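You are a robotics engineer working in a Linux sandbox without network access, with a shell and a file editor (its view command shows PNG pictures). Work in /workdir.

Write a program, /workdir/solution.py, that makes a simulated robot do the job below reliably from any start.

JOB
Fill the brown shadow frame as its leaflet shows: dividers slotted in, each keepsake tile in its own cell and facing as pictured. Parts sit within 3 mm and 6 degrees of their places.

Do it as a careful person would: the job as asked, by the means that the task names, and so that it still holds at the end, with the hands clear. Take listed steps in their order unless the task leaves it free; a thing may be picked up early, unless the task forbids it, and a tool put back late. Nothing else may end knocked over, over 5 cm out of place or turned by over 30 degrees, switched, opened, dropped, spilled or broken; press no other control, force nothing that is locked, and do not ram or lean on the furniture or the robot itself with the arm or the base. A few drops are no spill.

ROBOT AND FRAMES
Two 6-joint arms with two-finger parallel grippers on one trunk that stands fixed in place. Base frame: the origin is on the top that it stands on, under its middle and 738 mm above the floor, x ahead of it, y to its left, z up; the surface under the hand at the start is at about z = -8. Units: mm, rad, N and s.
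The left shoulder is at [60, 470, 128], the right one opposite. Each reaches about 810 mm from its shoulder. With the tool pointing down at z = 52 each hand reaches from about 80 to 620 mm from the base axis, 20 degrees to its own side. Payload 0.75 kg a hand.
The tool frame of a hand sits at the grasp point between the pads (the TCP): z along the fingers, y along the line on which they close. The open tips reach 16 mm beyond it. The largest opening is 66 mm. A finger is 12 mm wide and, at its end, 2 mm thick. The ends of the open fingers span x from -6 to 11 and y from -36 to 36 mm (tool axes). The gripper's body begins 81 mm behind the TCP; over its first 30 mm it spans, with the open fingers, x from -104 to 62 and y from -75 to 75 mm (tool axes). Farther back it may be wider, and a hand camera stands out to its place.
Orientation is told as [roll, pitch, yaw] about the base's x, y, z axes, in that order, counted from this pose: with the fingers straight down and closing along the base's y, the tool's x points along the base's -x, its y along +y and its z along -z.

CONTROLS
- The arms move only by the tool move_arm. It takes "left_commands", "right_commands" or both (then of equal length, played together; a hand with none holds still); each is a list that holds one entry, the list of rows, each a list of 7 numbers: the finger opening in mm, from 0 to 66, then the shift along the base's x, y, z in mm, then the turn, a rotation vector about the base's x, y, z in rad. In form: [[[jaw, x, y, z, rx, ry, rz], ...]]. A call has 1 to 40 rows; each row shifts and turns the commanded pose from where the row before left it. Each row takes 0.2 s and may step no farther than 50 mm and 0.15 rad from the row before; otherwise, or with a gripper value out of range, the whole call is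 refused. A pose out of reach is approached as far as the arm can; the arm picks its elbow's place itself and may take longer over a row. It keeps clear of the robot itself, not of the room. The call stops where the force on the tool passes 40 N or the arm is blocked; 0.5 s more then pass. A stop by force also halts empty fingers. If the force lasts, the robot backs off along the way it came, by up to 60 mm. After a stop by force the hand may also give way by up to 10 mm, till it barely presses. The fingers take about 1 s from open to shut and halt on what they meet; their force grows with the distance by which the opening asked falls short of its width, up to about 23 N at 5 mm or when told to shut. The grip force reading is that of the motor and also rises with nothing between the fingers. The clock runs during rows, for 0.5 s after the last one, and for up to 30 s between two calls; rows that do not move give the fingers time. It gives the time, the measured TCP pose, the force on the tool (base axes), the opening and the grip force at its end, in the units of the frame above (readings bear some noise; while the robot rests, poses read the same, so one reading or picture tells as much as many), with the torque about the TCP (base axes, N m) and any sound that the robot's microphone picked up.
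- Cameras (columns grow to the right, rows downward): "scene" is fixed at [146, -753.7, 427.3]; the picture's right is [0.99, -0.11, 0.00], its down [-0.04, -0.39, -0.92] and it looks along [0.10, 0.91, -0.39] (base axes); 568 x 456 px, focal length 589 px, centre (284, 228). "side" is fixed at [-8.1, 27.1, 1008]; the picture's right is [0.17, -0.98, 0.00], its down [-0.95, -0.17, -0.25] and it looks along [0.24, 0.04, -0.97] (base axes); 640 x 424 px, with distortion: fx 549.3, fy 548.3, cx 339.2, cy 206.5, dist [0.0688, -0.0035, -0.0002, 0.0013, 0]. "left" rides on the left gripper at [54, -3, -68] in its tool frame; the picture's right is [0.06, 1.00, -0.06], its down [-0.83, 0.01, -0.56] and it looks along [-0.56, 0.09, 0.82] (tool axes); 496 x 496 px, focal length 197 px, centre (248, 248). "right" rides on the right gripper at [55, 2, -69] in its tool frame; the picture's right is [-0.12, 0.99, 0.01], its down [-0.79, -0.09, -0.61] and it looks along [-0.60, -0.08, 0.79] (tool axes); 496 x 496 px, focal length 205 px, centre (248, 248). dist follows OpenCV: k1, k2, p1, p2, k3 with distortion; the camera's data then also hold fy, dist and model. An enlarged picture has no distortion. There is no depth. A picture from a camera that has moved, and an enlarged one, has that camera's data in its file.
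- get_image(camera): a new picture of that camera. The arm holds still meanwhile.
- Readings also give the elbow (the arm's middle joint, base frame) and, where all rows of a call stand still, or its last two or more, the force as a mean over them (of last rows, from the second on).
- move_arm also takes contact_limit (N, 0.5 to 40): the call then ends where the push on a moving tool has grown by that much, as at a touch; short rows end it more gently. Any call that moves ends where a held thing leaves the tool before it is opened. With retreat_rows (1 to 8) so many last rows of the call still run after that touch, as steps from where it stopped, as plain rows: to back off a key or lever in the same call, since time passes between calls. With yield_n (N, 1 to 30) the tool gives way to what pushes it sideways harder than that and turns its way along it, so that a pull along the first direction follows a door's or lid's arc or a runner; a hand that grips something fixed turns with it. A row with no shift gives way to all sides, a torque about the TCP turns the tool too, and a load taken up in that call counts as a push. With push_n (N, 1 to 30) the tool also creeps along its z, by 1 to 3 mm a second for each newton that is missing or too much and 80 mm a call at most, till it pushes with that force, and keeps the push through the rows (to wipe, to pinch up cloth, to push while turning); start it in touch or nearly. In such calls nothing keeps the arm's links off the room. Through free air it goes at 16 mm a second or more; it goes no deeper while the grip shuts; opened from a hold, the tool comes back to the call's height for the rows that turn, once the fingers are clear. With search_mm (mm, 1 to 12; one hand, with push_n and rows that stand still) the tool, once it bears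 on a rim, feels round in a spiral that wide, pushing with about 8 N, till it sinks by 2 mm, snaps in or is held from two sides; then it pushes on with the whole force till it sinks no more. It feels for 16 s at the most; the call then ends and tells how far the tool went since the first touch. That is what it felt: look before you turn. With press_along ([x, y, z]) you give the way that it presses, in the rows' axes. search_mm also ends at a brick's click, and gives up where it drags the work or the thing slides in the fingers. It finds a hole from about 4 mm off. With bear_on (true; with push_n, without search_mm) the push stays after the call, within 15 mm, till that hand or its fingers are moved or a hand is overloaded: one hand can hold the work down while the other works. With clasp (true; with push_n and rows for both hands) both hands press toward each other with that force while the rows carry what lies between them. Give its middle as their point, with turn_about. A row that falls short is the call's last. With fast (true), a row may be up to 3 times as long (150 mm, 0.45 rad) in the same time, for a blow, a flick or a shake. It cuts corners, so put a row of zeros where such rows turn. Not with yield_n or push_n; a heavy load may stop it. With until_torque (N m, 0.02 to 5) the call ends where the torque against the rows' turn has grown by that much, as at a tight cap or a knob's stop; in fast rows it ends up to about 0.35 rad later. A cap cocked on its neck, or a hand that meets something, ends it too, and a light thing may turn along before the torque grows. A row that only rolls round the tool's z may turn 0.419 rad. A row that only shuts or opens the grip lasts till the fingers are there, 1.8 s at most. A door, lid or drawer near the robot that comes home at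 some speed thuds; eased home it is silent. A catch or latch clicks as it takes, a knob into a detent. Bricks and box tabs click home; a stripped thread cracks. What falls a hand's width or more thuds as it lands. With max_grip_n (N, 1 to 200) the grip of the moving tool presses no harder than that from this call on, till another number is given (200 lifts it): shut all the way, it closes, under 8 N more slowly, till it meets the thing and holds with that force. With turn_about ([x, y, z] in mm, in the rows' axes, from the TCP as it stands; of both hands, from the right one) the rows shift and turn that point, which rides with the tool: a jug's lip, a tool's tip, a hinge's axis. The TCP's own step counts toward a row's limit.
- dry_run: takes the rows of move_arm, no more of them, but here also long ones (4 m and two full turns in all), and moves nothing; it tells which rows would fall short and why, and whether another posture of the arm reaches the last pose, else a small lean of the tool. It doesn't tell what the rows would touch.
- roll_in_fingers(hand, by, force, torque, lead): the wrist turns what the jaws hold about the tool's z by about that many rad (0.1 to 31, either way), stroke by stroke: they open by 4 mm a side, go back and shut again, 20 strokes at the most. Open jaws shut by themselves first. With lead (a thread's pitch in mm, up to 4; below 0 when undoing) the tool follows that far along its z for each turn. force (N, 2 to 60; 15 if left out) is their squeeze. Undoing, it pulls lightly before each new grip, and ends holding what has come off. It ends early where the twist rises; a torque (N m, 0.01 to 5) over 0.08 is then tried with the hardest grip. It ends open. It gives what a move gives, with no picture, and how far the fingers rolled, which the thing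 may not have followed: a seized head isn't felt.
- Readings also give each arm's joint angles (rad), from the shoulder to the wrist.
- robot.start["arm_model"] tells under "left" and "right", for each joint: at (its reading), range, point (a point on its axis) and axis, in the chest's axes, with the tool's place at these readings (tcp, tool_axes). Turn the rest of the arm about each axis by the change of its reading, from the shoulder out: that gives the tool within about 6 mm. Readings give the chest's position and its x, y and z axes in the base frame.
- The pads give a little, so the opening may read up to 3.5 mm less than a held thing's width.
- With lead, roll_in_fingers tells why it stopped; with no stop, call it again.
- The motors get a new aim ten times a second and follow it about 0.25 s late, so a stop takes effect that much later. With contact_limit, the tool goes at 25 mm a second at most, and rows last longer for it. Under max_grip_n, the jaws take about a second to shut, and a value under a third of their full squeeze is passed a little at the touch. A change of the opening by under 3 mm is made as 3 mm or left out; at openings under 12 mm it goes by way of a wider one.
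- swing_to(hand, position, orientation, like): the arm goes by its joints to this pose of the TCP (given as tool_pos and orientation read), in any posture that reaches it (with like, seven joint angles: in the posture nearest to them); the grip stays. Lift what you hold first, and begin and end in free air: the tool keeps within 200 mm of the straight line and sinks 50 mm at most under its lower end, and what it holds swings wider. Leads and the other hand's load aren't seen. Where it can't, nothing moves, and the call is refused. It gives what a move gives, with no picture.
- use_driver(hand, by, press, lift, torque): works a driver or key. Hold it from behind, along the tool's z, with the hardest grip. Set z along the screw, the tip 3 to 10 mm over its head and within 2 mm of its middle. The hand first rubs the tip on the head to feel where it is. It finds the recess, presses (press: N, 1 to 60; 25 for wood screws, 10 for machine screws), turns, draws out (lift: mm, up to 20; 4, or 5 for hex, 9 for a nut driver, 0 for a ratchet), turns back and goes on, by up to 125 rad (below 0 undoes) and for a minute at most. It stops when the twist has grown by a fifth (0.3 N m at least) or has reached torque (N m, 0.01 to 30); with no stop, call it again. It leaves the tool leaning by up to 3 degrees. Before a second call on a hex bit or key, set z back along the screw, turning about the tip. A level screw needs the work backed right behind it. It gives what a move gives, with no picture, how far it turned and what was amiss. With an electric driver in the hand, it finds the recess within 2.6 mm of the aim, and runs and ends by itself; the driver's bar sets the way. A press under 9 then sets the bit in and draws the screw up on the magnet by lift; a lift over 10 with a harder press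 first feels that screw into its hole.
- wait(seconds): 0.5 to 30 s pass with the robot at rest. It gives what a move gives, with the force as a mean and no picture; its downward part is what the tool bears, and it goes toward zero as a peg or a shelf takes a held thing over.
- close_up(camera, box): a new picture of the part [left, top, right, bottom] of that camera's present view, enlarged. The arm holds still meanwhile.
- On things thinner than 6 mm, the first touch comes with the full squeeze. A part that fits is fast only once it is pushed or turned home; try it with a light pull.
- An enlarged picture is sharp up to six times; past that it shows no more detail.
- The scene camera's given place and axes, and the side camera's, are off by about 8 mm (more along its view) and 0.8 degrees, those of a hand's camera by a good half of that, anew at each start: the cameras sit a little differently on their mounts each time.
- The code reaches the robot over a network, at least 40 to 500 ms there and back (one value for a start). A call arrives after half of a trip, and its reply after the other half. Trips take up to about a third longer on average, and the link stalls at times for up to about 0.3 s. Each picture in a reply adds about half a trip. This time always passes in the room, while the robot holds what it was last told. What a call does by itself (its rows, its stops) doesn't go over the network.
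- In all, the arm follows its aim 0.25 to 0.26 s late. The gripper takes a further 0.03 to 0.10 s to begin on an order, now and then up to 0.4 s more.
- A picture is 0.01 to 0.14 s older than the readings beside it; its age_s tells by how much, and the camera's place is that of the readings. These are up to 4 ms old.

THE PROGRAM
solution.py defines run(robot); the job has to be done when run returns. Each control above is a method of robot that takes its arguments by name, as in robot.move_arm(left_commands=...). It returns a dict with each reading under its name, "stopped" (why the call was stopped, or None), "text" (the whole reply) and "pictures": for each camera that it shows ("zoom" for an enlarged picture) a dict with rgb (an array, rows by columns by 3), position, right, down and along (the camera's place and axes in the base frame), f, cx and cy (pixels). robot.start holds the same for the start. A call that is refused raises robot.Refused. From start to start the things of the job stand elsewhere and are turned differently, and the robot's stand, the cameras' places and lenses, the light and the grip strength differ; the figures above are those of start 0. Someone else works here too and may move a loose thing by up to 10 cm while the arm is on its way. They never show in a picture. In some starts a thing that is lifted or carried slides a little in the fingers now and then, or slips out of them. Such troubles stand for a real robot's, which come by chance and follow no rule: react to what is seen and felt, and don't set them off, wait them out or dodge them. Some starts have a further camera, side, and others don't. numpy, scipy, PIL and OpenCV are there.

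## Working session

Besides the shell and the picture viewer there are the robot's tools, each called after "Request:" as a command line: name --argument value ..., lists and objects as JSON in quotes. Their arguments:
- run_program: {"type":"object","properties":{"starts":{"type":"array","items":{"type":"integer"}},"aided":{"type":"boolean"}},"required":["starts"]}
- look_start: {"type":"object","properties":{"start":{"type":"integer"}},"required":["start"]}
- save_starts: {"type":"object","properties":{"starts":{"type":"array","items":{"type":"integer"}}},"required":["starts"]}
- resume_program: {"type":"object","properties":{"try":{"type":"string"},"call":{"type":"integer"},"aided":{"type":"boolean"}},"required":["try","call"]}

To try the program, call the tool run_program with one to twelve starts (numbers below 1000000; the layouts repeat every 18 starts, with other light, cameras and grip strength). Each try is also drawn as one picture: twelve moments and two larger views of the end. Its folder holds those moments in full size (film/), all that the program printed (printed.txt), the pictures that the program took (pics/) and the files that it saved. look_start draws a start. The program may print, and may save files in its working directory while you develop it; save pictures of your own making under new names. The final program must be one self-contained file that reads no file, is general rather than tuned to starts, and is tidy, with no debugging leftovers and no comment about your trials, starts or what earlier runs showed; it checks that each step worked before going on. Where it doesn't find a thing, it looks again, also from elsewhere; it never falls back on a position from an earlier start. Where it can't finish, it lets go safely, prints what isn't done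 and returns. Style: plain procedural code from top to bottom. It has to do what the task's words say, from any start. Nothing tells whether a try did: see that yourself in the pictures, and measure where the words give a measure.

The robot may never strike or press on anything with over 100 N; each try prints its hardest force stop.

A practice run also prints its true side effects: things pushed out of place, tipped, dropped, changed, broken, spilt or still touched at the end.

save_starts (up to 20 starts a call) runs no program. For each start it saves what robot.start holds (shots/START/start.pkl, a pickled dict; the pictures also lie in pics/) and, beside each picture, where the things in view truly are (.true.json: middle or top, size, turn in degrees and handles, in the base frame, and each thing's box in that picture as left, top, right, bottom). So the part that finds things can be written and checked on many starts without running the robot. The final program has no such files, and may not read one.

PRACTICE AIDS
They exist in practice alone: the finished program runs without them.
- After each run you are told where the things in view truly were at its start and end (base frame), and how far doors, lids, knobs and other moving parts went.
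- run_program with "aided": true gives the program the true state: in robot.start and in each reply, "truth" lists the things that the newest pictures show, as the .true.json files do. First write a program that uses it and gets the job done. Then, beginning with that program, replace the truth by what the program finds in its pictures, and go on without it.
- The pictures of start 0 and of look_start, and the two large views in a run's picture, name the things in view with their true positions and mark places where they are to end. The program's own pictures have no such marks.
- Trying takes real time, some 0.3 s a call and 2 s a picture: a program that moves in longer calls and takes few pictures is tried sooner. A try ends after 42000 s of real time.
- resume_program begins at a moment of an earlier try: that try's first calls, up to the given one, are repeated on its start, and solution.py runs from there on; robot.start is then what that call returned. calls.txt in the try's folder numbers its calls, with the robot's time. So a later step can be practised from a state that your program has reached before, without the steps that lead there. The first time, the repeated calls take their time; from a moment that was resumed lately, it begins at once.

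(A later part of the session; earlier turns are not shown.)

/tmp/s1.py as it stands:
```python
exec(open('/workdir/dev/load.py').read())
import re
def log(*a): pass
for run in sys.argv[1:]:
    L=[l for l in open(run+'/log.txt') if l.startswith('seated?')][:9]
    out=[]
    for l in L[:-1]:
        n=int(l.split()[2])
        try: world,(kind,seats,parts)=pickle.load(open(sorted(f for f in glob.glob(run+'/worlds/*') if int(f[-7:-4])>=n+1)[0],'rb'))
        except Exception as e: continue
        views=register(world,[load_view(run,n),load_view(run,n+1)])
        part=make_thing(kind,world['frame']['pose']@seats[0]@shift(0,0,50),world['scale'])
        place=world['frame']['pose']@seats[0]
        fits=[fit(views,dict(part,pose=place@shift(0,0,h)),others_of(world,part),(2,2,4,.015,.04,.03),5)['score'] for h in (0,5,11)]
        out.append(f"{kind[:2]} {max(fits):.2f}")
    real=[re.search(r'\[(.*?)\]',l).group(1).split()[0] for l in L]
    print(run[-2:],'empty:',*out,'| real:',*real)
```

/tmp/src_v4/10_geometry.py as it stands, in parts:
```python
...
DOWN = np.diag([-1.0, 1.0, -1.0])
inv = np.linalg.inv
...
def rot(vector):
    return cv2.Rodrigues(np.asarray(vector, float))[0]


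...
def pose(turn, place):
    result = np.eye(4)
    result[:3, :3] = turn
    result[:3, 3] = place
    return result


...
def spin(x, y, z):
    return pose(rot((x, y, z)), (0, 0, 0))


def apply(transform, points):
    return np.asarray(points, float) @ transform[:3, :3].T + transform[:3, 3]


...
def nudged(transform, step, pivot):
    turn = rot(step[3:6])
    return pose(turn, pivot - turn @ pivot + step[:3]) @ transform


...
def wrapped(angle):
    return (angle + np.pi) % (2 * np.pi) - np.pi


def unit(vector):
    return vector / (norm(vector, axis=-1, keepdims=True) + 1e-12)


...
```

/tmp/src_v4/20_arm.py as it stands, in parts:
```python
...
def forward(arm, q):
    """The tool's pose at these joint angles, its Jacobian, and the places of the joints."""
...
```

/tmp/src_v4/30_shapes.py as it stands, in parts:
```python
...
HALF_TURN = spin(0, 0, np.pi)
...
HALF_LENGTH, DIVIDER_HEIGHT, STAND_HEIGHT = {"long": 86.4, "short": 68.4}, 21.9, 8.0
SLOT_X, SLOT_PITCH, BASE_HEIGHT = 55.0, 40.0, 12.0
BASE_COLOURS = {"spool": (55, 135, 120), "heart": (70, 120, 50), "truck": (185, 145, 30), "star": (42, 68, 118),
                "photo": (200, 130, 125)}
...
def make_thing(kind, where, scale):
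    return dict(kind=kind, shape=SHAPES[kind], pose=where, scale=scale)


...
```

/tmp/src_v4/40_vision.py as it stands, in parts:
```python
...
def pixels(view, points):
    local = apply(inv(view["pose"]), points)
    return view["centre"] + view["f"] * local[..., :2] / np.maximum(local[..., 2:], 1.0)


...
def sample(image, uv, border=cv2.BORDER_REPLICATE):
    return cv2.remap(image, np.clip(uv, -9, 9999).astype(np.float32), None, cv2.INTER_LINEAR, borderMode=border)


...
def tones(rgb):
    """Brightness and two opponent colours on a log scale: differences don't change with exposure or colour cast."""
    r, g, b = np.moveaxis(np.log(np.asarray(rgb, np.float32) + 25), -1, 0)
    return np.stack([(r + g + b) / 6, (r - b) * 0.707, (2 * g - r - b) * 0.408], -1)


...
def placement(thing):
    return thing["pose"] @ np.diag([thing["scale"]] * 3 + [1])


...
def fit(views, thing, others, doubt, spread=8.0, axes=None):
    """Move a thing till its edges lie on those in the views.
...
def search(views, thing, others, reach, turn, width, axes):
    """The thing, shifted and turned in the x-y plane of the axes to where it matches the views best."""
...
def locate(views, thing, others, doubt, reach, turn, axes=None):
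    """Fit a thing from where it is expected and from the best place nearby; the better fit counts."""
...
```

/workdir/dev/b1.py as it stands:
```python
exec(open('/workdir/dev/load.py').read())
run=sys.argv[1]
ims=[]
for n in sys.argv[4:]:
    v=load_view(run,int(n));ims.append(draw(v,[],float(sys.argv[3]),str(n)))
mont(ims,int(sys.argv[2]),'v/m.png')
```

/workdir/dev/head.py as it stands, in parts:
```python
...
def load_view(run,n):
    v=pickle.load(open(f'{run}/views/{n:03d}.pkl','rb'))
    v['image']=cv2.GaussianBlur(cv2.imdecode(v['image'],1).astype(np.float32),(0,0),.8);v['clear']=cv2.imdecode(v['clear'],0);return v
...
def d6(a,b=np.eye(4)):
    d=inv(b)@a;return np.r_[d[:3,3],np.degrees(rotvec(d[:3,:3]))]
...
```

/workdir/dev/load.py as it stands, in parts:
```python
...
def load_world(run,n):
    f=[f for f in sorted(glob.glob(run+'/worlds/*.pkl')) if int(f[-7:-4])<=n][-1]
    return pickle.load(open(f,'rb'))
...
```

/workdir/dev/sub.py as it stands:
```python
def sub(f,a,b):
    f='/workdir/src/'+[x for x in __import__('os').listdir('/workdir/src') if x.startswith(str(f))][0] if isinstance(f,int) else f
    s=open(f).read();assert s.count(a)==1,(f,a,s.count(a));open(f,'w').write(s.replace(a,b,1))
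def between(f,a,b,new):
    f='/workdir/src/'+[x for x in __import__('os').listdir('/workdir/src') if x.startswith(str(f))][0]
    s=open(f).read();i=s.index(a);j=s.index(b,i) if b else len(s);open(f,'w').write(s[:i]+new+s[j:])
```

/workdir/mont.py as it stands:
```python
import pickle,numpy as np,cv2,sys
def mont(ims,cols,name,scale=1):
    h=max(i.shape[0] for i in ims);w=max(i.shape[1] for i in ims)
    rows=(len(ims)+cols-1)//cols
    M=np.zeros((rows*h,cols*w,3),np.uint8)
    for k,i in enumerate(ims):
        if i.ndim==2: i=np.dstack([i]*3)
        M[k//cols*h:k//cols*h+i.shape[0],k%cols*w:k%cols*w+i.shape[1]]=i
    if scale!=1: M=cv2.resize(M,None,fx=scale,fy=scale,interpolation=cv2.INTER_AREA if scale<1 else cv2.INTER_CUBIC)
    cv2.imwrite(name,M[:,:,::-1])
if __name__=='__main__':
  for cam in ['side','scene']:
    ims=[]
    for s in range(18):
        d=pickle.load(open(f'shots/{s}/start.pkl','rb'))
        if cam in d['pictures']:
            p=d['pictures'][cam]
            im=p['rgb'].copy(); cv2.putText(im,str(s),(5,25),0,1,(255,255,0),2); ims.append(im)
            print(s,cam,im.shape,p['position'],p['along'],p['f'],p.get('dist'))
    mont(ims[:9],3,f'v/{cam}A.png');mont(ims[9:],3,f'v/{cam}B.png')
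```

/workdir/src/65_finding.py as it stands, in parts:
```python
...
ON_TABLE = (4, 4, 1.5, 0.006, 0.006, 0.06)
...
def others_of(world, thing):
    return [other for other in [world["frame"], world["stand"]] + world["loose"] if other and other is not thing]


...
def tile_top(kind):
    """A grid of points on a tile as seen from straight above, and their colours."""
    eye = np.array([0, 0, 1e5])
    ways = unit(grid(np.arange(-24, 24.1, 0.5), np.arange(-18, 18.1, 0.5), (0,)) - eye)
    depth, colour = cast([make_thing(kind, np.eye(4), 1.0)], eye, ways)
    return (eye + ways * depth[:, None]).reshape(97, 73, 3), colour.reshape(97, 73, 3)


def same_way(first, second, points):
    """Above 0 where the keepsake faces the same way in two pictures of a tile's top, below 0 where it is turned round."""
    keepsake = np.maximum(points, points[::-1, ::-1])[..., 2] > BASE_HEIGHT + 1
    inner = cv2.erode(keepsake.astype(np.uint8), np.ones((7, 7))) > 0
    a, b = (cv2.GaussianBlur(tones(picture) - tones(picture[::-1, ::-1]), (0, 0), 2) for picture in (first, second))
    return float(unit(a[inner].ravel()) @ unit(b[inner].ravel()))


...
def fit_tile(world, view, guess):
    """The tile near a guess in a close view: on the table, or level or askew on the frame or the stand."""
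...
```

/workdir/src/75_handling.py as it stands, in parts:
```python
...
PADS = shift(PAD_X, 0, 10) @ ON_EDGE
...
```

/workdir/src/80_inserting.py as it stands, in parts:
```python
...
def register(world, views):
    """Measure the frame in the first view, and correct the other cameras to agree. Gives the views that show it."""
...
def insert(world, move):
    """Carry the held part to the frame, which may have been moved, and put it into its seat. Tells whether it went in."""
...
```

```bash
cd /workdir && (grep -A60 -m1 "== pick short" runs/046_start86/log.txt; grep -A45 -m1 "== pick short" runs/046_start70/log.txt;  grep -A36 -m1 "== pick long" runs/046_start67/log.txt) | grep -E "pick|peck|sight|sink" | sed -E 's/ +/ /g' | cut -c1-110
```

```text
== pick short left 0.1 [ -3.7 0. 26.63 0. 0. 180. ]
 sight [ 0.73 -0.45 28.36 -0.27 -0.01 1.72] held [ 1.19 0.63 0.04 -0.13 0.17 1.33]
 peck [0. 0.] 2 [ 0.44 -0.1 25.95 0.02 -0.11 0.14]
 sight [-1.17 -0.3 21.43 -0.15 0.21 0.05] held [ 1.19 0.63 0.04 -0.13 0.17 1.33]
 peck [0. 0.] 3 [ 0.19 0.05 25.51 0.14 -0.3 -0.13]
 sight [-0.91 -0.45 21.38 0.01 0.06 -0.12] held [ 1.19 0.63 0.04 -0.13 0.17 1.33]
 peck [0. 0.] 3 [-0.32 0.11 26.25 0.13 0.1 -0.1 ]
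 sight [-0.62 0. 20.02 -0.02 0.11 -0.19] held [ 1.19 0.63 0.04 -0.13 0.17 1.33]
 sink 0 [-1.05 0.16 15.37 -0.05 0.39 -0.2 ] [-0.7 -2.1 4.2]
 sink 0 [-0.76 0.2 13.07 -0.05 0.39 -0.22] [0.2 0.6 7.5]
 sink 1 [-0.76 0.2 12.97 -0.05 0.39 -0.22] [ 0.8 1.5 10.9]
 sink 2 [-1.07 0.05 12.91 -0.26 0.81 -0.14] [-0.4 1. 12.8]
 sink 3 [-1.42 0.01 12.81 -0.26 0.69 -0.25] [ 0.9 5.2 13.7]
 sink 4 [-2.93 -0.69 12.65 -0.42 1.21 -0.16] [ 0.4 1.6 15.6]
 sink 5 [-3.33 -0.72 12.45 -0.42 1.2 -0.28] [ 0.4 -0.7 11.1]
 peck [0.6 0. ] 8 [ 1.41 0.71 25.82 0.02 -0.4 0.14]
 sight [ 0.88 -2.45 16.68 -0.84 -7.07 1.28] held [-1.94 0.46 -0.04 -0.33 -7.39 1.71]
 peck [-1.3 0.07] 6 [-1.37 0.27 26.46 -0.04 -0.06 0.05]
 sight [-1.66 1.66 22.13 0.29 1.66 -0.61] held [ 3.1 0.54 1.75 -0.45 -5.2 1.63]
 peck [-0.7 0.67] 1 [-0.59 1.06 26.12 -0.31 0.01 -0.11]
 sight [-0.68 0.75 21.69 -0.34 0.35 -0.02] held [ 3.1 0.54 1.75 -0.45 -5.2 1.63]
 peck [-0.7 -0.53] 8 [-0.61 -0.61 26.07 -0.01 -0.02 0.08]
 sight [-2.26 -1.18 22.6 -0.34 1.69 0.08] held [ 1.85 0.44 2.12 -0.83 -3.69 1.46]
 peck [-0.01 0.21] 8 [-0.37 0.27 26. -0.28 -0.06 -0.19]
 sight [-0.91 -0.55 17.59 -0.74 -2.88 -0.18] held [ 2.98 0.47 -0.66 -0.9 -6.8 1.48]
 peck [0.41 0.89] 4 [ 0.25 1.15 26.42 -0.03 0.03 0.02]
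 sight [-1. 0.59 18.76 0.06 0.19 0.27] held [ 2.98 0.47 -0.66 -0.9 -6.8 1.48]
== pick short left 0.2 [ -3.7 0. 23.46 0. 0. 180. ]
 sight [ 0.06 -0.63 20.86 -0.03 0.19 0.33] held [-0.48 -0.05 -4.7 0.11 -0.16 0.19]
 peck [0. 0.] 8 [-0.05 0.5 23.37 0.07 -0.2 -0.2 ]
 sight [-0.01 1.79 19.82 0.04 -0.13 -0.05] held [-0.48 -0.05 -4.7 0.11 -0.16 0.19]
 peck [0. 0.] 0 [-0.21 -0.42 23.05 0.4 0.02 0.03]
 sight [-0.29 0.47 18.95 0.41 1.07 0.12] held [-0.8 -0.08 -4.57 -0.11 0.88 0.21]
 peck [0. 0.] 1 [ 0.25 0.33 23.02 0.09 -0.06 -0.02]
 sight [-0.13 1.85 19.92 0.13 0.55 -0.21] held [-1.02 -0.19 -4.52 -0.33 1.06 -0.16]
 peck [0.6 0. ] 3 [ 0.65 -0.44 22.12 -0.01 0.05 0.03]
 sight [-2.14 0.22 19.04 0.69 0.98 0.6 ] held [-2.7 -0.13 -4.46 -0.21 2.86 0.26]
 peck [-0.6 0. ] 8 [ 0.06 -0.21 23.24 -0.14 -0.12 -0.13]
 sight [-0.56 1.41 19.87 -0.34 0.05 -0.06] held [-1.32 -0.12 -4.18 -0.29 3.14 -0.01]
 peck [0. 0.6] 1 [ 0.08 0.46 23.2 -0.21 -0.15 0.01]
 sight [ 0.3 0.3 18.87 0.43 -0.03 -0.05] held [-3.59 0.01 -4.1 -0.12 2.43 0.02]
 peck [ 0. -0.6] 4 [-0.15 -0.92 22.75 -0.09 -0.09 0.13]
 sight [-0.28 -0.36 15.33 0.02 -0.27 0.14] held [-1.25 0.02 -4.13 0.06 3.04 -0.08]
 sink 0 [ 0.32 -0.89 7.68 -0.1 -0.22 0.25] [ 0.6 -0.5 1.5]
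 sink 0 [ 0.49 -0.61 0.04 0. -0.07 0.27] [-0.1 -0.2 4.7]
== pick long left 0.0 [ -3.7 0. 24.85 0. 0. 180. ]
 sight [-2. 1.41 28.62 0.22 0.31 -0.18] held [-0.8 0.18 -0.86 0.47 0.39 -0.13]
 peck [0. 0.] 8 [ 0.01 -1.55 24.43 -0.04 0.01 0.02]
 sight [ 0.11 0.55 17.1 1.13 1.51 -0.01] held [-1.23 0.65 0.05 1.69 1.91 -0.14]
 peck [ 0.56 -0.42] 8 [ 0.05 -0.82 24.05 -0.06 0.23 0.28]
 sight [-1.79 -0.3 15.74 -0.71 4.22 0.23] held [-2.2 0.39 -0.57 0.93 6.14 -0.1 ]
 peck [ 1.25 -0.3 ] 8 [ 1.9 0.75 24.26 -0.1 0.01 0.06]
 sight [ 2.12 1.31 20.92 -0.2 -0.21 0.28] held [-2.2 0.39 -0.57 0.93 6.14 -0.1 ]
 peck [ 1.85 -0.3 ] 2 [ 2.08 -0.43 25.23 -0.06 -0.09 -0.05]
 sight [ 0.88 0.25 16.93 0.34 -2.68 -0.3 ] held [-1.63 0.69 -0.52 1.48 3.16 -0.45]
 peck [-0.04 -0.39] 2 [-0.09 -0.32 25.45 0.1 0.04 -0.15]
 sight [-0.47 0.05 17.25 0.13 0.24 -0.24] held [-1.63 0.69 -0.52 1.48 3.16 -0.45]
 sink 0 [-0.49 -0.08 11.49 0.16 0.18 -0.11] [ 1.4 -0.9 0.4]
 sink 0 [-1.45 0.21 5.48 0.28 0.18 -0.11] [-0.1 0. 0.9]
 sink 0 [-0.66 0.37 0.29 0.28 0.07 -0.23] [-1.3 0.7 3.7]
```

```bash
cd /workdir && python3 dev/b1.py runs/046_start67 3 0.8 81 84 86 87 88 89; grep -A60 -m1 "== pick heart" runs/046_start67/log.txt | tail -34 | grep -E "pick|shut|hold|seated|set down|tile" | cut -c1-120
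```

```text
shut 29.2 30.6 [ 0.83  0.66  0.13  0.    0.   -0.  ]
    hold 95 [0.13 0.68] 123 [ 0.09 -0.27  2.58  0.25  0.16  0.35]
set down True [190.65  30.31  -1.46]
tile heart 96 (0.95, 257, array([188.83,  28.35,  -2.08,  -0.28,  -0.13,  -0.17]))
== pick heart right 0.1 [ 0.    9.49 36.93  0.    0.   90.  ]
shut 29.2 30.6 [-0.52  0.5   0.01 -0.   -0.01 -0.  ]
    hold 98 [0.02 0.61] 194 [ 0.02  1.    3.47  0.33 -0.12  0.36]
    hold 101 [0.58 0.6 ] 194 [-0.01 -0.01 -0.02 -0.31  0.   -0.08]
    hold 103 [0.64 0.61] 155 [ 0.01  0.29  0.11  0.81 -0.01 -0.11]
seated? heart 104 [0.67 0.67 0.67 0.66] [ 0.37  0.22  0.56  1.13 -0.71  0.22]
tile spool 106 (0.81, 243, array([ 138.29, -174.  ,   -1.3 ,   -0.01,   -0.14,  -83.33]))
== pick spool right 1.7 [  0.26  -0.26  44.33  16.85  -6.98 134.14]
shut 19.4 22.0 [-0.03 -0.34  0.04  0.   -0.    0.  ]
    hold 108 [0.02 0.48] 243 [-0.44  0.27  1.15 -0.1  -0.02  0.36]
    hold 111 [0.46 0.48] 242 [-0.04 -0.04 -0.14 -0.24 -0.03  0.19]
```

View /workdir/v/m.png

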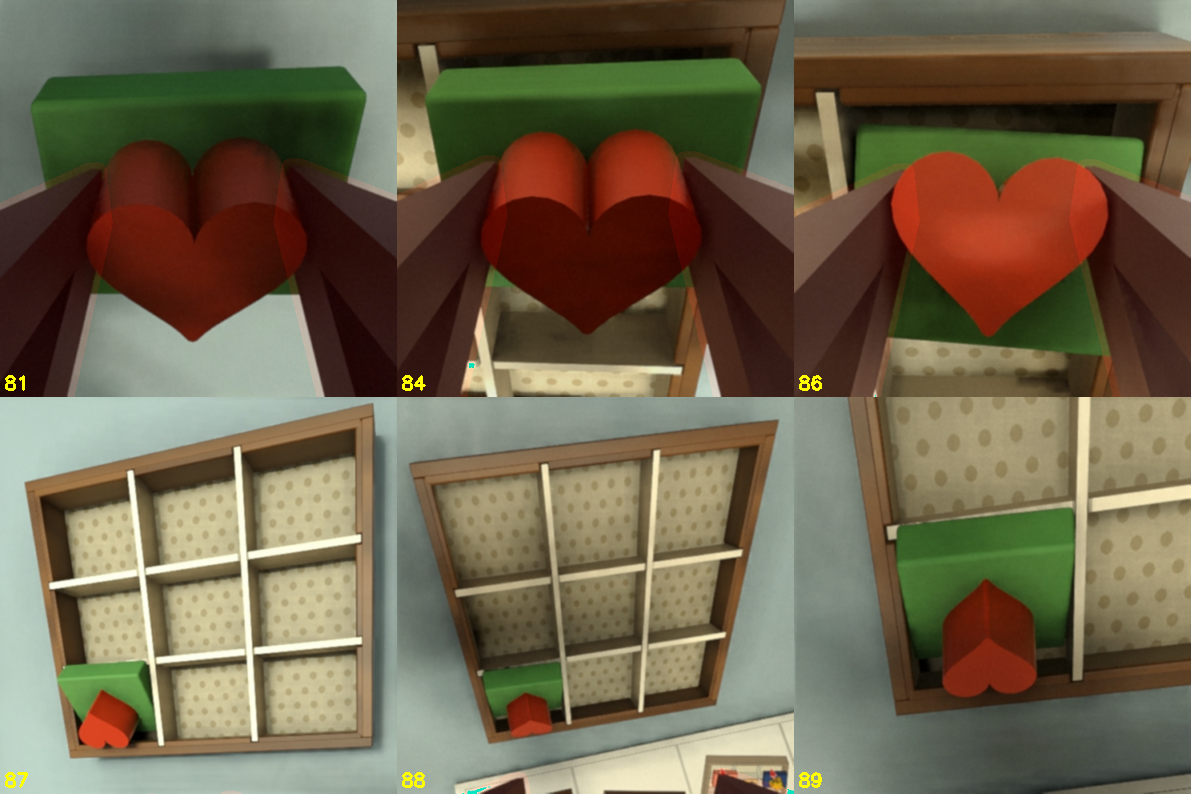

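```bash
cd /workdir && cat > /tmp/s5.py <<'E'
exec(open('/workdir/dev/load.py').read())
import re
def log(*a): pass
def nums(s): return np.array(s.split(),float)
def fromd6(d): return pose(rot(np.radians(d[3:])),d[:3])
for run in sys.argv[1:]:
    kind=None;n_all=0
    for l in open(run+'/log.txt'):
        if l.startswith('== pick'):
            kind=l.split()[2];armn=l.split()[3]
            if kind in BASE_COLOURS: grip=fromd6(nums(re.search(r'\[(.*?)\]',l).group(1)))@inv(pose(DOWN,0))
        if kind not in BASE_COLOURS: continue
        if l.startswith('shut'):
            miss=nums(re.search(r'\[(.*?)\]',l).group(1));held=inv(grip @ nudged(np.eye(4), miss * (1, 0, 1, 0, 1, 0), PADS[:3, 3]))
        if l.startswith('    hold'):
            n=int(l.split()[1]);sc,d=[nums(x) for x in re.findall(r'\[(.*?)\]',l)]
            world,_=load_world(run,n);arm=world['arms'][armn];v=load_view(run,n);tool=forward(arm,v['q']+arm['offset'])[0]
            part=[p for p in world['loose'] if p['kind']==kind][0];part['pose']=tool@held;others=others_of(world,part)
            axes=tool@PADS;doubt=(3,2,1.5,.02,.06,.06)
            base=locate([v],part,others,doubt,7,.2,axes)
            fs=[locate([v],dict(part,pose=axes@spin(0,0,a)@inv(axes)@part['pose']),others,doubt,5,.06,axes) for a in (-.36,-.24,-.12,0,.12,.24,.36)]
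            b=max(fs,key=lambda f:f['score']);n_all+=1
            dd=d6(b['pose'],base['pose'])
            if np.abs(dd[:3]).max()>0.8: print(run[-2:],kind,n,sc,round(base['score'],2),np.array([f['score'] for f in fs]),dd,flush=True)
            if sc[1]>max(sc[0]+.08,.3): held=held@fromd6(d)
    print(run,n_all)
E
(python3 /tmp/s5.py runs/046_start{67,69,84} & python3 /tmp/s5.py runs/046_start{70,65,77}; wait) 2>&1
```

```text
67 heart 81 [0.01 0.54] 0.55 [0.57 0.54 0.53 0.54 0.55 0.56 0.34] [-0.88  0.   -0.08  0.16  1.48 -0.5 ]
67 heart 84 [0.23 0.4 ] 0.4 [0.28 0.41 0.4  0.41 0.4  0.41 0.24] [ 2.54  0.03  0.2  -0.02 -4.51  0.78]
70 heart 88 [0.23 0.36] 0.36 [0.37 0.36 0.37 0.37 0.36 0.41 0.38] [-0.15 -1.54  2.15 -7.36  0.12 -0.27]
67 heart 86 [0.01 0.38] 0.4 [0.22 0.29 0.34 0.39 0.41 0.39 0.61] [  0.81  -5.87   7.73 -18.9   -2.98  -3.21]
70 heart 90 [0.35 0.39] 0.4 [0.4  0.41 0.4  0.4  0.4  0.42 0.39] [-0.4  -0.84  4.21 -8.12  1.63 -0.7 ]
67 spool 111 [0.46 0.48] 0.47 [0.26 0.28 0.47 0.47 0.47 0.51 0.32] [ 1.48 -0.26  1.12 -0.55  2.94  0.23]
67 spool 113 [0.37 0.49] 0.49 [0.49 0.51 0.49 0.49 0.49 0.49 0.36] [ 1.28 -1.65  1.62 -3.62 -3.03  0.54]
67 truck 123 [0.49 0.6 ] 0.59 [0.41 0.62 0.62 0.59 0.6  0.59 0.37] [-1.01  0.04 -0.64  0.04  3.22  0.22]
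67 star 138 [0.08 0.48] 0.49 [0.49 0.49 0.49 0.49 0.49 0.49 0.29] [-0.37 -0.13  0.86  1.18  1.45  0.57]
runs/046_start70 19
65 heart 76 [0.03 0.47] 0.48 [0.49 0.49 0.49 0.47 0.48 0.46 0.39] [-0.59 -0.09 -1.23  2.44  1.23 -0.4 ]
runs/046_start67 19
69 heart 107 [0.13 0.43] 0.25 [0.33 0.32 0.34 0.28 0.46 0.28 0.27] [-1.02  2.04 -0.28  3.83  2.43  3.16]
65 photo 114 [0.39 0.42] 0.41 [0.25 0.41 0.41 0.4  0.42 0.4  0.4 ] [-6.46  1.34 -3.16  1.73  6.51  0.15]
runs/046_start65 19
77 truck 102 [0.04 0.47] 0.47 [0.49 0.48 0.48 0.48 0.48 0.35 0.31] [-0.91 -0.46  0.25 -0.73  3.27 -0.5 ]
runs/046_start69 19
84 photo 106 [0.02 0.5 ] 0.51 [0.42 0.5  0.5  0.51 0.51 0.51 0.29] [ 0.53 -0.31  1.46  0.63 -1.85 -0.65]
runs/046_start77 19
runs/046_start84 19
```

```bash
cd /workdir && sed -e 's/^            fs=\[locate.*$/            fs=[base]/' -e 's/^            if np.abs(dd.*$/            if (run[-2:],n) in WANT: IMS.append(draw(v,[base],0.8,f"{n} {base[chr(115)+chr(99)+chr(111)+chr(114)+chr(101)]:.2f}"));print(n,d6(inv(tool)@base["pose"],inv(grip)))/' -e 's/^for run in sys.argv.*$/IMS=[];WANT=[("67",81),("67",84),("70",88),("70",90),("65",114),("67",111)]\nfor run in sys.argv[1:]:/' /tmp/s5.py > /tmp/s6.py && echo "mont(IMS,3,'v/m.png')" >> /tmp/s6.py && python3 /tmp/s6.py runs/046_start{67,70,65}
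```

```text
81 [ 0.39 -0.88  0.49  0.75 -0.47  0.08]
84 [-0.93  2.79  6.82 -5.2   1.68 -0.37]
111 [-0.44  0.18  1.04 -0.41 -0.07  0.56]
runs/046_start67 19
88 [-0.01 -1.61  0.55 -1.1  -0.25 -0.04]
90 [ 0.28 -1.81  0.2  -1.23 -0.83  0.27]
runs/046_start70 19
114 [ 2.66 -0.45  4.29  0.01 -2.75 -0.11]
runs/046_start65 19
```

View /workdir/v/m.png

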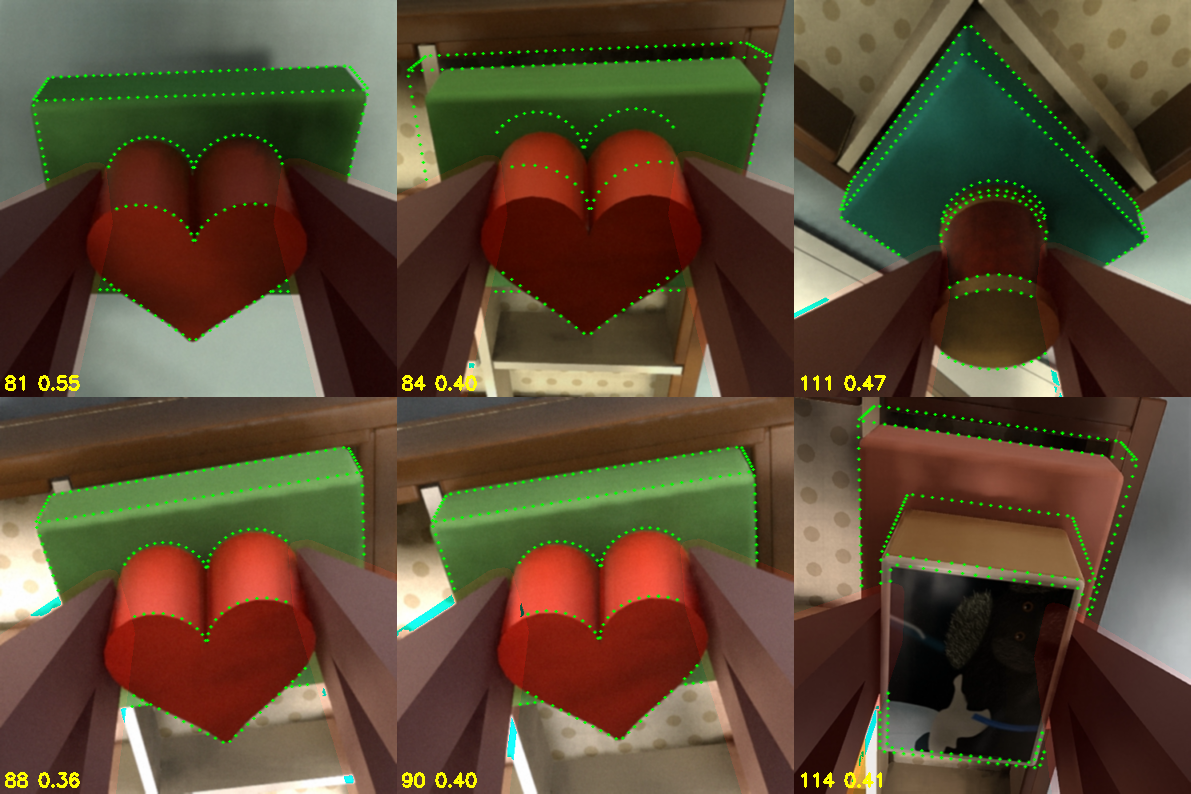

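```bash
cd /workdir && cat > /tmp/e4.py <<'E'
import sys; sys.path.insert(0,'/workdir/dev')
from sub import sub, between
sub(40,'''def edge_candidates(view, uv, normals, expected, reach):''','''def accord(thing, step, expected):
    """How far tone steps go the expected way. A tile is known by its colours, whichever way light and shadow fall."""
    parts = step * unit(expected)
    return parts[..., 1:].sum(-1) + (np.abs(parts[..., 0]) if thing.get("kind") in BASE_COLOURS else parts[..., 0])


def edge_candidates(view, thing, uv, normals, expected, reach):''')
sub(40,'np.clip((unit(step) * unit(expected)[:, None]).sum(2), 0, 1)','np.clip(accord(thing, unit(step), expected[:, None]), 0, 1)')
sub(40,'edge_candidates(view, uv, normals, expected, int','edge_candidates(view, thing, uv, normals, expected, int')
sub(40,'likeness = (step * unit(expected)).sum(2) /','likeness = accord(thing, step, expected) /')
E
python3 /tmp/e4.py; sed -i -e 's/^            if sc\[1\]>max.*$/            kept=fit([v],part,others,np.full(6,1e-5),1.0);out.append(f"{kind[:2]}{kept[chr(115)+chr(99)+chr(111)+chr(114)+chr(101)]:.2f}>{b[chr(115)+chr(99)+chr(111)+chr(114)+chr(101)]:.2f}");held=inv(tool)@b["pose"]/' -e 's/kind=None;n_all=0/kind=None;n_all=0;out=[]/' -e 's/print(run,n_all)/print(run[-2:],*out)/' /tmp/s5.py; (python3 /tmp/s5.py runs/046_start{67,69,84} & python3 /tmp/s5.py runs/046_start{70,65,77}; wait) 2>&1
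```

```text
67 heart 86 [0.01 0.38] 0.43 [0.3  0.28 0.35 0.39 0.39 0.51 0.91] [  0.58  -8.41   8.76 -27.48  -0.39  -3.05]
70 spool 105 [0.41 0.59] 0.54 [0.55 0.54 0.54 0.54 0.54 0.45 0.33] [-0.34  0.67 -2.26  1.58  6.81  1.08]
67 he0.02>0.63 he0.51>0.56 he0.07>0.91 he0.19>0.81 he0.03>0.67 he0.70>0.72 he0.74>0.73 sp0.07>0.59 sp0.67>0.65 sp0.45>0.60 tr0.56>0.72 tr0.64>0.70 tr0.62>0.67 ph0.09>0.75 ph0.66>0.69 ph0.63>0.65 st0.07>0.55 st0.72>0.74 st0.69>0.77
69 truck 129 [0.36 0.49] 0.55 [0.43 0.4  0.56 0.58 0.59 0.51 0.38] [ 0.2   0.56 -1.45  1.34  0.57  0.04]
70 he0.08>0.70 he0.52>0.60 he0.68>0.69 he0.32>0.69 he0.51>0.68 sp0.19>0.65 sp0.14>0.60 sp0.54>0.55 sp0.47>0.71 tr0.48>0.68 tr0.60>0.68 tr0.24>0.78 ph0.11>0.60 ph0.04>0.64 ph0.66>0.71 ph0.70>0.81 st0.07>0.65 st0.73>0.75 st0.66>0.74
65 truck 106 [0.55 0.62] 0.67 [0.66 0.67 0.73 0.67 0.68 0.66 0.6 ] [ 1.09  0.02 -0.21 -0.05 -1.74 -0.24]
69 photo 144 [0.52 0.57] 0.72 [0.49 0.51 0.73 0.72 0.72 0.74 0.54] [ 0.05  1.07 -0.11  2.1  -0.02  0.44]
69 he0.02>0.70 he0.63>0.63 he0.61>0.61 he0.29>0.70 he0.58>0.63 sp0.24>0.71 sp0.70>0.71 sp0.68>0.69 sp0.69>0.75 tr0.11>0.66 tr0.56>0.59 tr0.55>0.75 ph0.45>0.72 ph0.06>0.73 ph0.62>0.62 ph0.69>0.74 st0.05>0.60 st0.54>0.61 st0.56>0.57
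84 spool 86 [0.14 0.51] 0.62 [0.54 0.62 0.62 0.62 0.63 0.62 0.42] [-0.81 -0.09 -0.09 -0.1   1.02  0.13]
84 spool 89 [0.4  0.61] 0.58 [0.52 0.57 0.58 0.58 0.66 0.34 0.3 ] [-0.82 -0.06 -0.1  -0.09  1.05  0.08]
84 truck 101 [0.45 0.59] 0.57 [0.55 0.62 0.62 0.57 0.68 0.68 0.51] [-1.53  0.2   1.22 -0.06  4.33 -0.68]
65 he0.24>0.69 he0.05>0.60 he0.60>0.64 he0.64>0.64 he0.64>0.68 sp0.35>0.73 sp0.73>0.72 sp0.68>0.74 tr0.18>0.62 tr0.32>0.61 tr0.61>0.68 tr0.73>0.73 ph0.06>0.72 ph0.68>0.67 ph0.58>0.72 ph0.57>0.71 st0.02>0.76 st0.78>0.76 st0.71>0.74
77 he0.38>0.81 he0.02>0.68 he0.75>0.74 he0.72>0.75 sp0.23>0.71 sp0.05>0.55 sp0.70>0.70 sp0.57>0.68 tr0.07>0.62 tr0.65>0.64 tr0.61>0.71 ph0.09>0.64 ph0.57>0.59 ph0.29>0.76 ph0.77>0.71 st0.14>0.75 st0.12>0.72 st0.57>0.57 st0.51>0.66
84 he0.12>0.67 he0.50>0.53 he0.49>0.51 sp0.19>0.68 sp0.17>0.63 sp0.66>0.66 sp0.74>0.74 tr0.28>0.61 tr0.63>0.64 tr0.61>0.68 ph0.11>0.67 ph0.53>0.70 ph0.60>0.65 st0.11>0.61 st0.67>0.72 st0.74>0.74 st0.70>0.71 st0.38>0.73 st0.71>0.73
```

```bash
cd /workdir && python3 - <<'E'
s=open('/tmp/s5.py').read()
i=s.index("            fs=[locate");j=s.index("    print(run[-2:],*out)")
s=s[:i]+'''            half=dict(v,f=v['f']/2,centre=(v['centre']+.5)/2-.5,image=cv2.GaussianBlur(cv2.resize(v['image'],None,fx=.5,fy=.5,interpolation=cv2.INTER_AREA),(0,0),.6),clear=v['clear'][::2,::2])
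            b=locate([half],part,others,doubt,7,.2,axes)
            w=load_view(run,n-1)
            if np.abs(w['q']-v['q']).max()<2e-3:
                c=locate([w],part,others,doubt,7,.2,axes);R.append(np.r_[base['score'],b['score'],c['score'],d6(b['pose'],base['pose']),d6(c['pose'],base['pose'])])
            held=inv(tool)@b["pose"]
R=np.array(R);print(np.percentile(np.abs(R),[0,10,50,90,100],axis=0));print(np.median(R,axis=0))
'''
open('/tmp/s7.py','w').write(s.replace('for run in sys.argv','R=[]\nfor run in sys.argv'))
E
(python3 /tmp/s7.py runs/046_start{67,69,84,71} & python3 /tmp/s7.py runs/046_start{70,65,77,80}; wait) 2>&1; for s in 54 55 56 61; do python3 /tmp/s1.py runs/044_start$s & done; wait
```

```text
[[0.54 0.62 0.69 0.01 0.   0.01 0.   0.01 0.   0.   0.   0.03 0.   0.   0.  ]
 [0.63 0.75 0.76 0.01 0.02 0.03 0.04 0.05 0.01 0.03 0.05 0.07 0.04 0.06 0.01]
 [0.7  0.85 0.87 0.09 0.11 0.22 0.26 0.22 0.1  0.19 0.17 0.31 0.25 0.42 0.16]
 [0.75 0.93 0.96 0.49 0.45 0.45 0.68 0.67 0.24 0.51 0.5  0.75 0.88 1.06 0.45]
 [0.8  0.98 0.98 1.62 0.84 1.33 2.22 5.92 0.93 1.13 1.07 1.75 4.91 2.91 1.19]]
[ 0.7   0.85  0.87  0.03 -0.05  0.04 -0.07 -0.03  0.03  0.   -0.08 -0.05  0.05  0.08  0.03]
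[[ 0.39  0.51  0.64  0.    0.    0.01  0.01  0.    0.01  0.01  0.    0.01  0.02  0.    0.01]
 [ 0.56  0.69  0.73  0.01  0.01  0.06  0.02  0.02  0.03  0.02  0.04  0.11  0.05  0.04  0.02]
 [ 0.69  0.84  0.83  0.11  0.1   0.18  0.15  0.29  0.12  0.21  0.21  0.43  0.38  0.53  0.15]
 [ 0.75  0.92  0.93  0.91  0.53  0.85  0.99  1.57  0.42  0.84  0.7   1.4   1.78  1.38  0.6 ]
 [ 0.79  0.97  0.99  2.72  4.46  5.32  6.84  4.99  1.94  2.66  3.94 13.88 17.65  4.39  0.88]]
[ 0.69  0.84  0.83 -0.02  0.01 -0.11  0.02  0.    0.02 -0.    0.06 -0.18  0.02  0.    0.02]
54 empty: lo 0.26 sh 0.20 sh 0.17 he 0.34 sp 0.45 tr 0.23 ph 0.32 st 0.31 | real: 0.97 0.96 0.87 0.85 0.66 0.74 0.6 0.89 0.95
61 empty: lo 0.23 sh 0.15 sh 0.18 he 0.26 sp 0.30 tr 0.30 ph 0.27 st 0.18 | real: 0.83 0.79 0.94 0.87 0.8 0.58 0.63 0.82 0.89
55 empty: lo 0.16 sh 0.14 sh 0.14 he 0.30 sp 0.27 tr 0.31 ph 0.42 st 0.12 | real: 0.84 0.98 0.89 0.84 0.63 0.65 0.65 0.89 0.7
56 empty: lo 0.26 sh 0.18 sh 0.17 he 0.29 sp 0.31 tr 0.26 ph 0.19 st 0.17 | real: 0.97 0.93 0.92 0.94 0.66 0.84 0.69 0.72 0.76
```

```bash
cd /workdir && cat > /tmp/s8.py <<'E'
exec(open('/workdir/dev/load.py').read())
import re
def log(*a): pass
for run in sys.argv[1:]:
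    L=open(run+'/log.txt').read().split('\n');out=[];out2=[]
    for l in [l for l in L if l.startswith('seated?')][:-9]:
        kind,n=l.split()[1],int(l.split()[2])
        if kind in HALF_LENGTH: continue
        world,(kind,seats,parts)=load_world(run,n)
        views=register(world,[load_view(run,n),load_view(run,n+1)]);place=world['frame']['pose']@seats[0];part=parts[0]
        f=fit(views,dict(part,pose=place),others_of(world,part),(2,2,4,.015,.04,.03),5)
        out.append(f"{kind[:2]} {f['score']:.2f}/{np.abs(d6(f['pose'],place)[:3]).max():.1f}")
    for l in [l for l in L if l.startswith('tile ')]:
        kind,n=l.split()[1],int(l.split()[2])
        world,(k2,seats,parts)=load_world(run,n)
        if k2!=kind or not parts: continue
        v=load_view(run,n);g=make_thing(kind,parts[0]['pose'],world['scale']);tile=fit_tile(world,v,g)
        points,drawn=tile_top(kind)[0],world['plan'][kind]['picture']
        ways=[tile,locate([v],dict(tile,pose=tile['pose']@HALF_TURN),[],ON_TABLE,3,.05)]
        merits=[3*w['score']+same_way(sample(v['image'],pixels(v,apply(placement(w),points))),drawn,points) for w in ways]
        b=ways[int(np.argmax(merits))]
        wrong=max((fit_tile(world,v,make_thing(k,g['pose'],g['scale'])) or dict(score=0))['score'] for k in BASE_COLOURS if k!=kind)
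        out2.append(f"{kind[:2]} {b['score']:.2f} m{np.ptp(merits):.1f} y{d6(b['pose'],g['pose'])[5]:.0f} w{wrong:.2f};")
    print(run[-2:],'seated',*out,'\n   insp',*out2,flush=True)
E
(python3 /tmp/s8.py runs/046_start{67,69,84} runs/044_start56 & python3 /tmp/s8.py runs/046_start{70,65} runs/044_start{54,55}; wait) 2>&1
```

```text
Traceback (most recent call last):
  File "/tmp/s8.py", line 19, in <module>
    ways=[tile,locate([v],dict(tile,pose=tile['pose']@HALF_TURN),[],ON_TABLE,3,.05)]
                                         ~~~~^^^^^^^^
TypeError: 'NoneType' object is not subscriptable
67 seated he 0.26/6.6 he 0.27/6.0 he 0.78/0.6 sp 0.81/1.2 tr 0.82/1.0 ph 0.77/0.8 st 0.77/1.0 
   insp he 0.99 m2.5 y-0 w0.68; he 0.71 m2.2 y-1 w0.45; he 0.55 m1.5 y3 w0.42; he 0.95 m2.8 y-0 w0.54; sp 0.83 m1.0 y-0 w0.59; tr 0.85 m1.9 y-0 w0.51; ph 0.99 m1.8 y-0 w0.57; st 0.92 m2.9 y0 w0.63;
Traceback (most recent call last):
  File "/tmp/s8.py", line 19, in <module>
    ways=[tile,locate([v],dict(tile,pose=tile['pose']@HALF_TURN),[],ON_TABLE,3,.05)]
                                         ~~~~^^^^^^^^
TypeError: 'NoneType' object is not subscriptable
```

```bash
cd /workdir && python3 - <<'E'
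s=open('/tmp/s8.py').read()
s=s.replace("        points,drawn=","        if not tile: continue\n        points,drawn=")
s=s.replace("wrong=max((fit_tile(world,v,make_thing(k,g['pose'],g['scale'])) or dict(score=0))['score'] for k in BASE_COLOURS if k!=kind)","W=[(fit_tile(world,v,make_thing(k,g['pose'],g['scale'])) or dict(score=0,likeness=0)) for k in BASE_COLOURS if k!=kind];wrong=max(W,key=lambda w:w['score']+w['likeness'])")
s=s.replace("""{b['score']:.2f} m{np.ptp(merits):.1f} y{d6(b['pose'],g['pose'])[5]:.0f} w{wrong:.2f};""","""{b['score']:.2f}+{tile['likeness']:.2f} m{np.ptp(merits):.1f} y{abs(d6(b['pose'],g['pose'])[5]):.0f} w{wrong['score']:.2f}+{wrong['likeness']:.2f};""")
open('/tmp/s8.py','w').write(s)
E
(python3 /tmp/s8.py runs/046_start{67,69,84} runs/044_start56 & python3 /tmp/s8.py runs/046_start{70,65} runs/044_start{54,55}; wait) 2>&1
```

```text
70 seated he 0.77/0.2 sp 0.76/0.7 tr 0.65/0.8 ph 0.82/0.4 st 0.81/0.6 
   insp he 0.99+0.94 m2.5 y0 w0.55+0.55; sp 0.91+0.93 m0.4 y0 w0.57+0.59; sp 0.92+0.91 m0.4 y0 w0.56+0.69; tr 0.88+0.94 m1.9 y0 w0.42+0.49; tr 0.88+0.95 m2.1 y0 w0.41+0.49; ph 0.89+0.81 m1.9 y0 w0.00+0.00; ph 0.98+0.78 m1.9 y0 w0.00+0.00; st 0.95+0.94 m2.6 y0 w0.70+0.62;
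67 seated he 0.26/6.6 he 0.27/6.0 he 0.78/0.6 sp 0.81/1.2 tr 0.82/1.0 ph 0.77/0.8 st 0.77/1.0 
   insp he 0.99+0.93 m2.5 y0 w0.68+0.60; he 0.71+0.74 m2.2 y1 w0.45+0.55; he 0.55+0.76 m1.5 y3 w0.42+0.51; he 0.95+0.89 m2.8 y0 w0.54+0.61; sp 0.83+0.90 m1.0 y0 w0.59+0.72; tr 0.85+0.93 m1.9 y0 w0.51+0.48; ph 0.99+0.77 m1.8 y0 w0.57+0.29; st 0.92+0.93 m2.9 y0 w0.63+0.61;
65 seated he 0.72/0.8 sp 0.78/0.6 tr 0.71/0.5 ph 0.85/1.2 st 0.87/0.6 
   insp he 0.95+0.93 m2.4 y0 w0.53+0.53; he 0.96+0.91 m2.8 y0 w0.53+0.57; sp 0.93+0.95 m0.9 y0 w0.61+0.58; tr 0.88+0.92 m1.9 y0 w0.53+0.50; tr 0.89+0.92 m1.6 y0 w0.44+0.52; ph 0.99+0.70 m1.7 y0 w0.00+0.00; st 0.95+0.94 m2.7 y0 w0.68+0.63;
54 seated he 0.70/0.5 sp 0.84/0.8 tr 0.70/1.6 ph 0.94/1.1 st 0.94/0.9 
   insp he 0.96+0.94 m2.8 y0 w0.53+0.48; sp 0.93+0.90 m0.8 y0 w0.62+0.47; tr 0.88+0.92 m1.7 y0 w0.46+0.52; ph 1.00+0.76 m1.8 y0 w0.00+0.00; st 0.96+0.93 m2.8 y0 w0.71+0.68;
69 seated he 0.69/0.9 sp 0.75/1.0 tr 0.72/1.9 ph 0.87/1.5 st 0.88/0.6 
   insp he 0.97+0.90 m2.7 y0 w0.65+0.52; he 0.99+0.93 m2.9 y0 w0.65+0.53; sp 0.93+0.91 m0.1 y0 w0.60+0.46; tr 0.92+0.92 m1.4 y0 w0.41+0.51; ph 0.99+0.71 m1.9 y0 w0.00+0.00; ph 0.99+0.65 m1.9 y0 w0.00+0.00; st 0.98+0.92 m2.8 y0 w0.71+0.62;
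55 seated he 0.68/1.1 sp 0.75/1.0 tr 0.73/0.7 ph 0.93/0.5 st 0.78/1.6 
   insp he 0.96+0.91 m2.7 y0 w0.63+0.57; sp 0.89+0.92 m0.4 y0 w0.58+0.57; tr 0.89+0.96 m1.7 y0 w0.43+0.47; ph 0.98+0.68 m1.9 y0 w0.00+0.00; st 0.92+0.94 m2.3 y0 w0.63+0.58;
84 seated he 0.62/1.6 sp 0.79/2.9 tr 0.68/1.1 ph 0.78/0.3 st 0.87/1.2 
   insp he 0.99+0.91 m2.5 y0 w0.62+0.56; sp 0.88+0.94 m0.5 y0 w0.65+0.70; sp 0.79+0.91 m0.0 y0 w0.67+0.73; tr 0.81+0.93 m2.1 y0 w0.48+0.46; ph 0.97+0.72 m1.8 y0 w0.00+0.00; st 0.93+0.95 m2.9 y0 w0.63+0.63;
56 seated he 0.78/0.3 sp 0.94/2.2 tr 0.78/0.5 ph 0.80/1.7 st 0.89/0.8 
   insp he 0.99+0.95 m2.7 y0 w0.53+0.48; sp 0.93+0.94 m0.0 y0 w0.59+0.51; sp 0.76+0.67 m0.5 y0 w0.68+0.32; tr 0.92+0.94 m1.8 y0 w0.52+0.57; ph 0.99+0.78 m1.8 y0 w0.00+0.00; st 0.98+0.95 m2.8 y0 w0.71+0.68;
```

```bash
cd /workdir && cat > /tmp/s9.py <<'E'
exec(open('/workdir/dev/load.py').read())
import re
def log(*a): pass
H={k:[] for k in BASE_COLOURS};TOP={k:tile_top(k)[0] for k in BASE_COLOURS}
for run in sorted(glob.glob('runs/044_*')+glob.glob('runs/046_*')):
    for l in [l for l in open(run+'/log.txt') if l.startswith('tile ') and 'array' in l]:
        kind,n=l.split()[1],int(l.split()[2]);d=np.array(re.search(r'\[(.*?)\]',l).group(1).split(','),float)
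        if float(l.split('(')[1].split(',')[0])<.5: continue
        v=load_view(run,n);P=TOP[kind];top=sample(v['image'],pixels(v,apply(pose(rot(np.radians(d[3:])),d[:3]),P)))
        H[kind].append(tones(np.median(top[P[...,2]<BASE_HEIGHT+1],axis=0))[1:])
ref=unit(tones(list(BASE_COLOURS.values()))[:,1:])
for i,(k,h) in enumerate(H.items()):
    h=np.array(h);a=np.degrees(wrapped(np.arctan2(h[:,1],h[:,0])-np.arctan2(ref[i,1],ref[i,0])))
    print(k,len(h),round(np.degrees(np.arctan2(ref[i,1],ref[i,0]))),np.percentile(a,[0,50,100]),((unit(h)@ref.T).argmax(1)==i).mean())
E
python3 /tmp/s9.py
```

```text
spool 37 142 [-19.16  -7.74   5.35] 1.0
heart 28 69 [-55.14 -13.26   2.53] 0.9285714285714286
truck 24 22 [-9.8  -0.22  3.91] 1.0
star 21 -176 [-22.98  -5.5    7.81] 0.9523809523809523
photo 21 -26 [-0.54 12.16 22.38] 1.0
```

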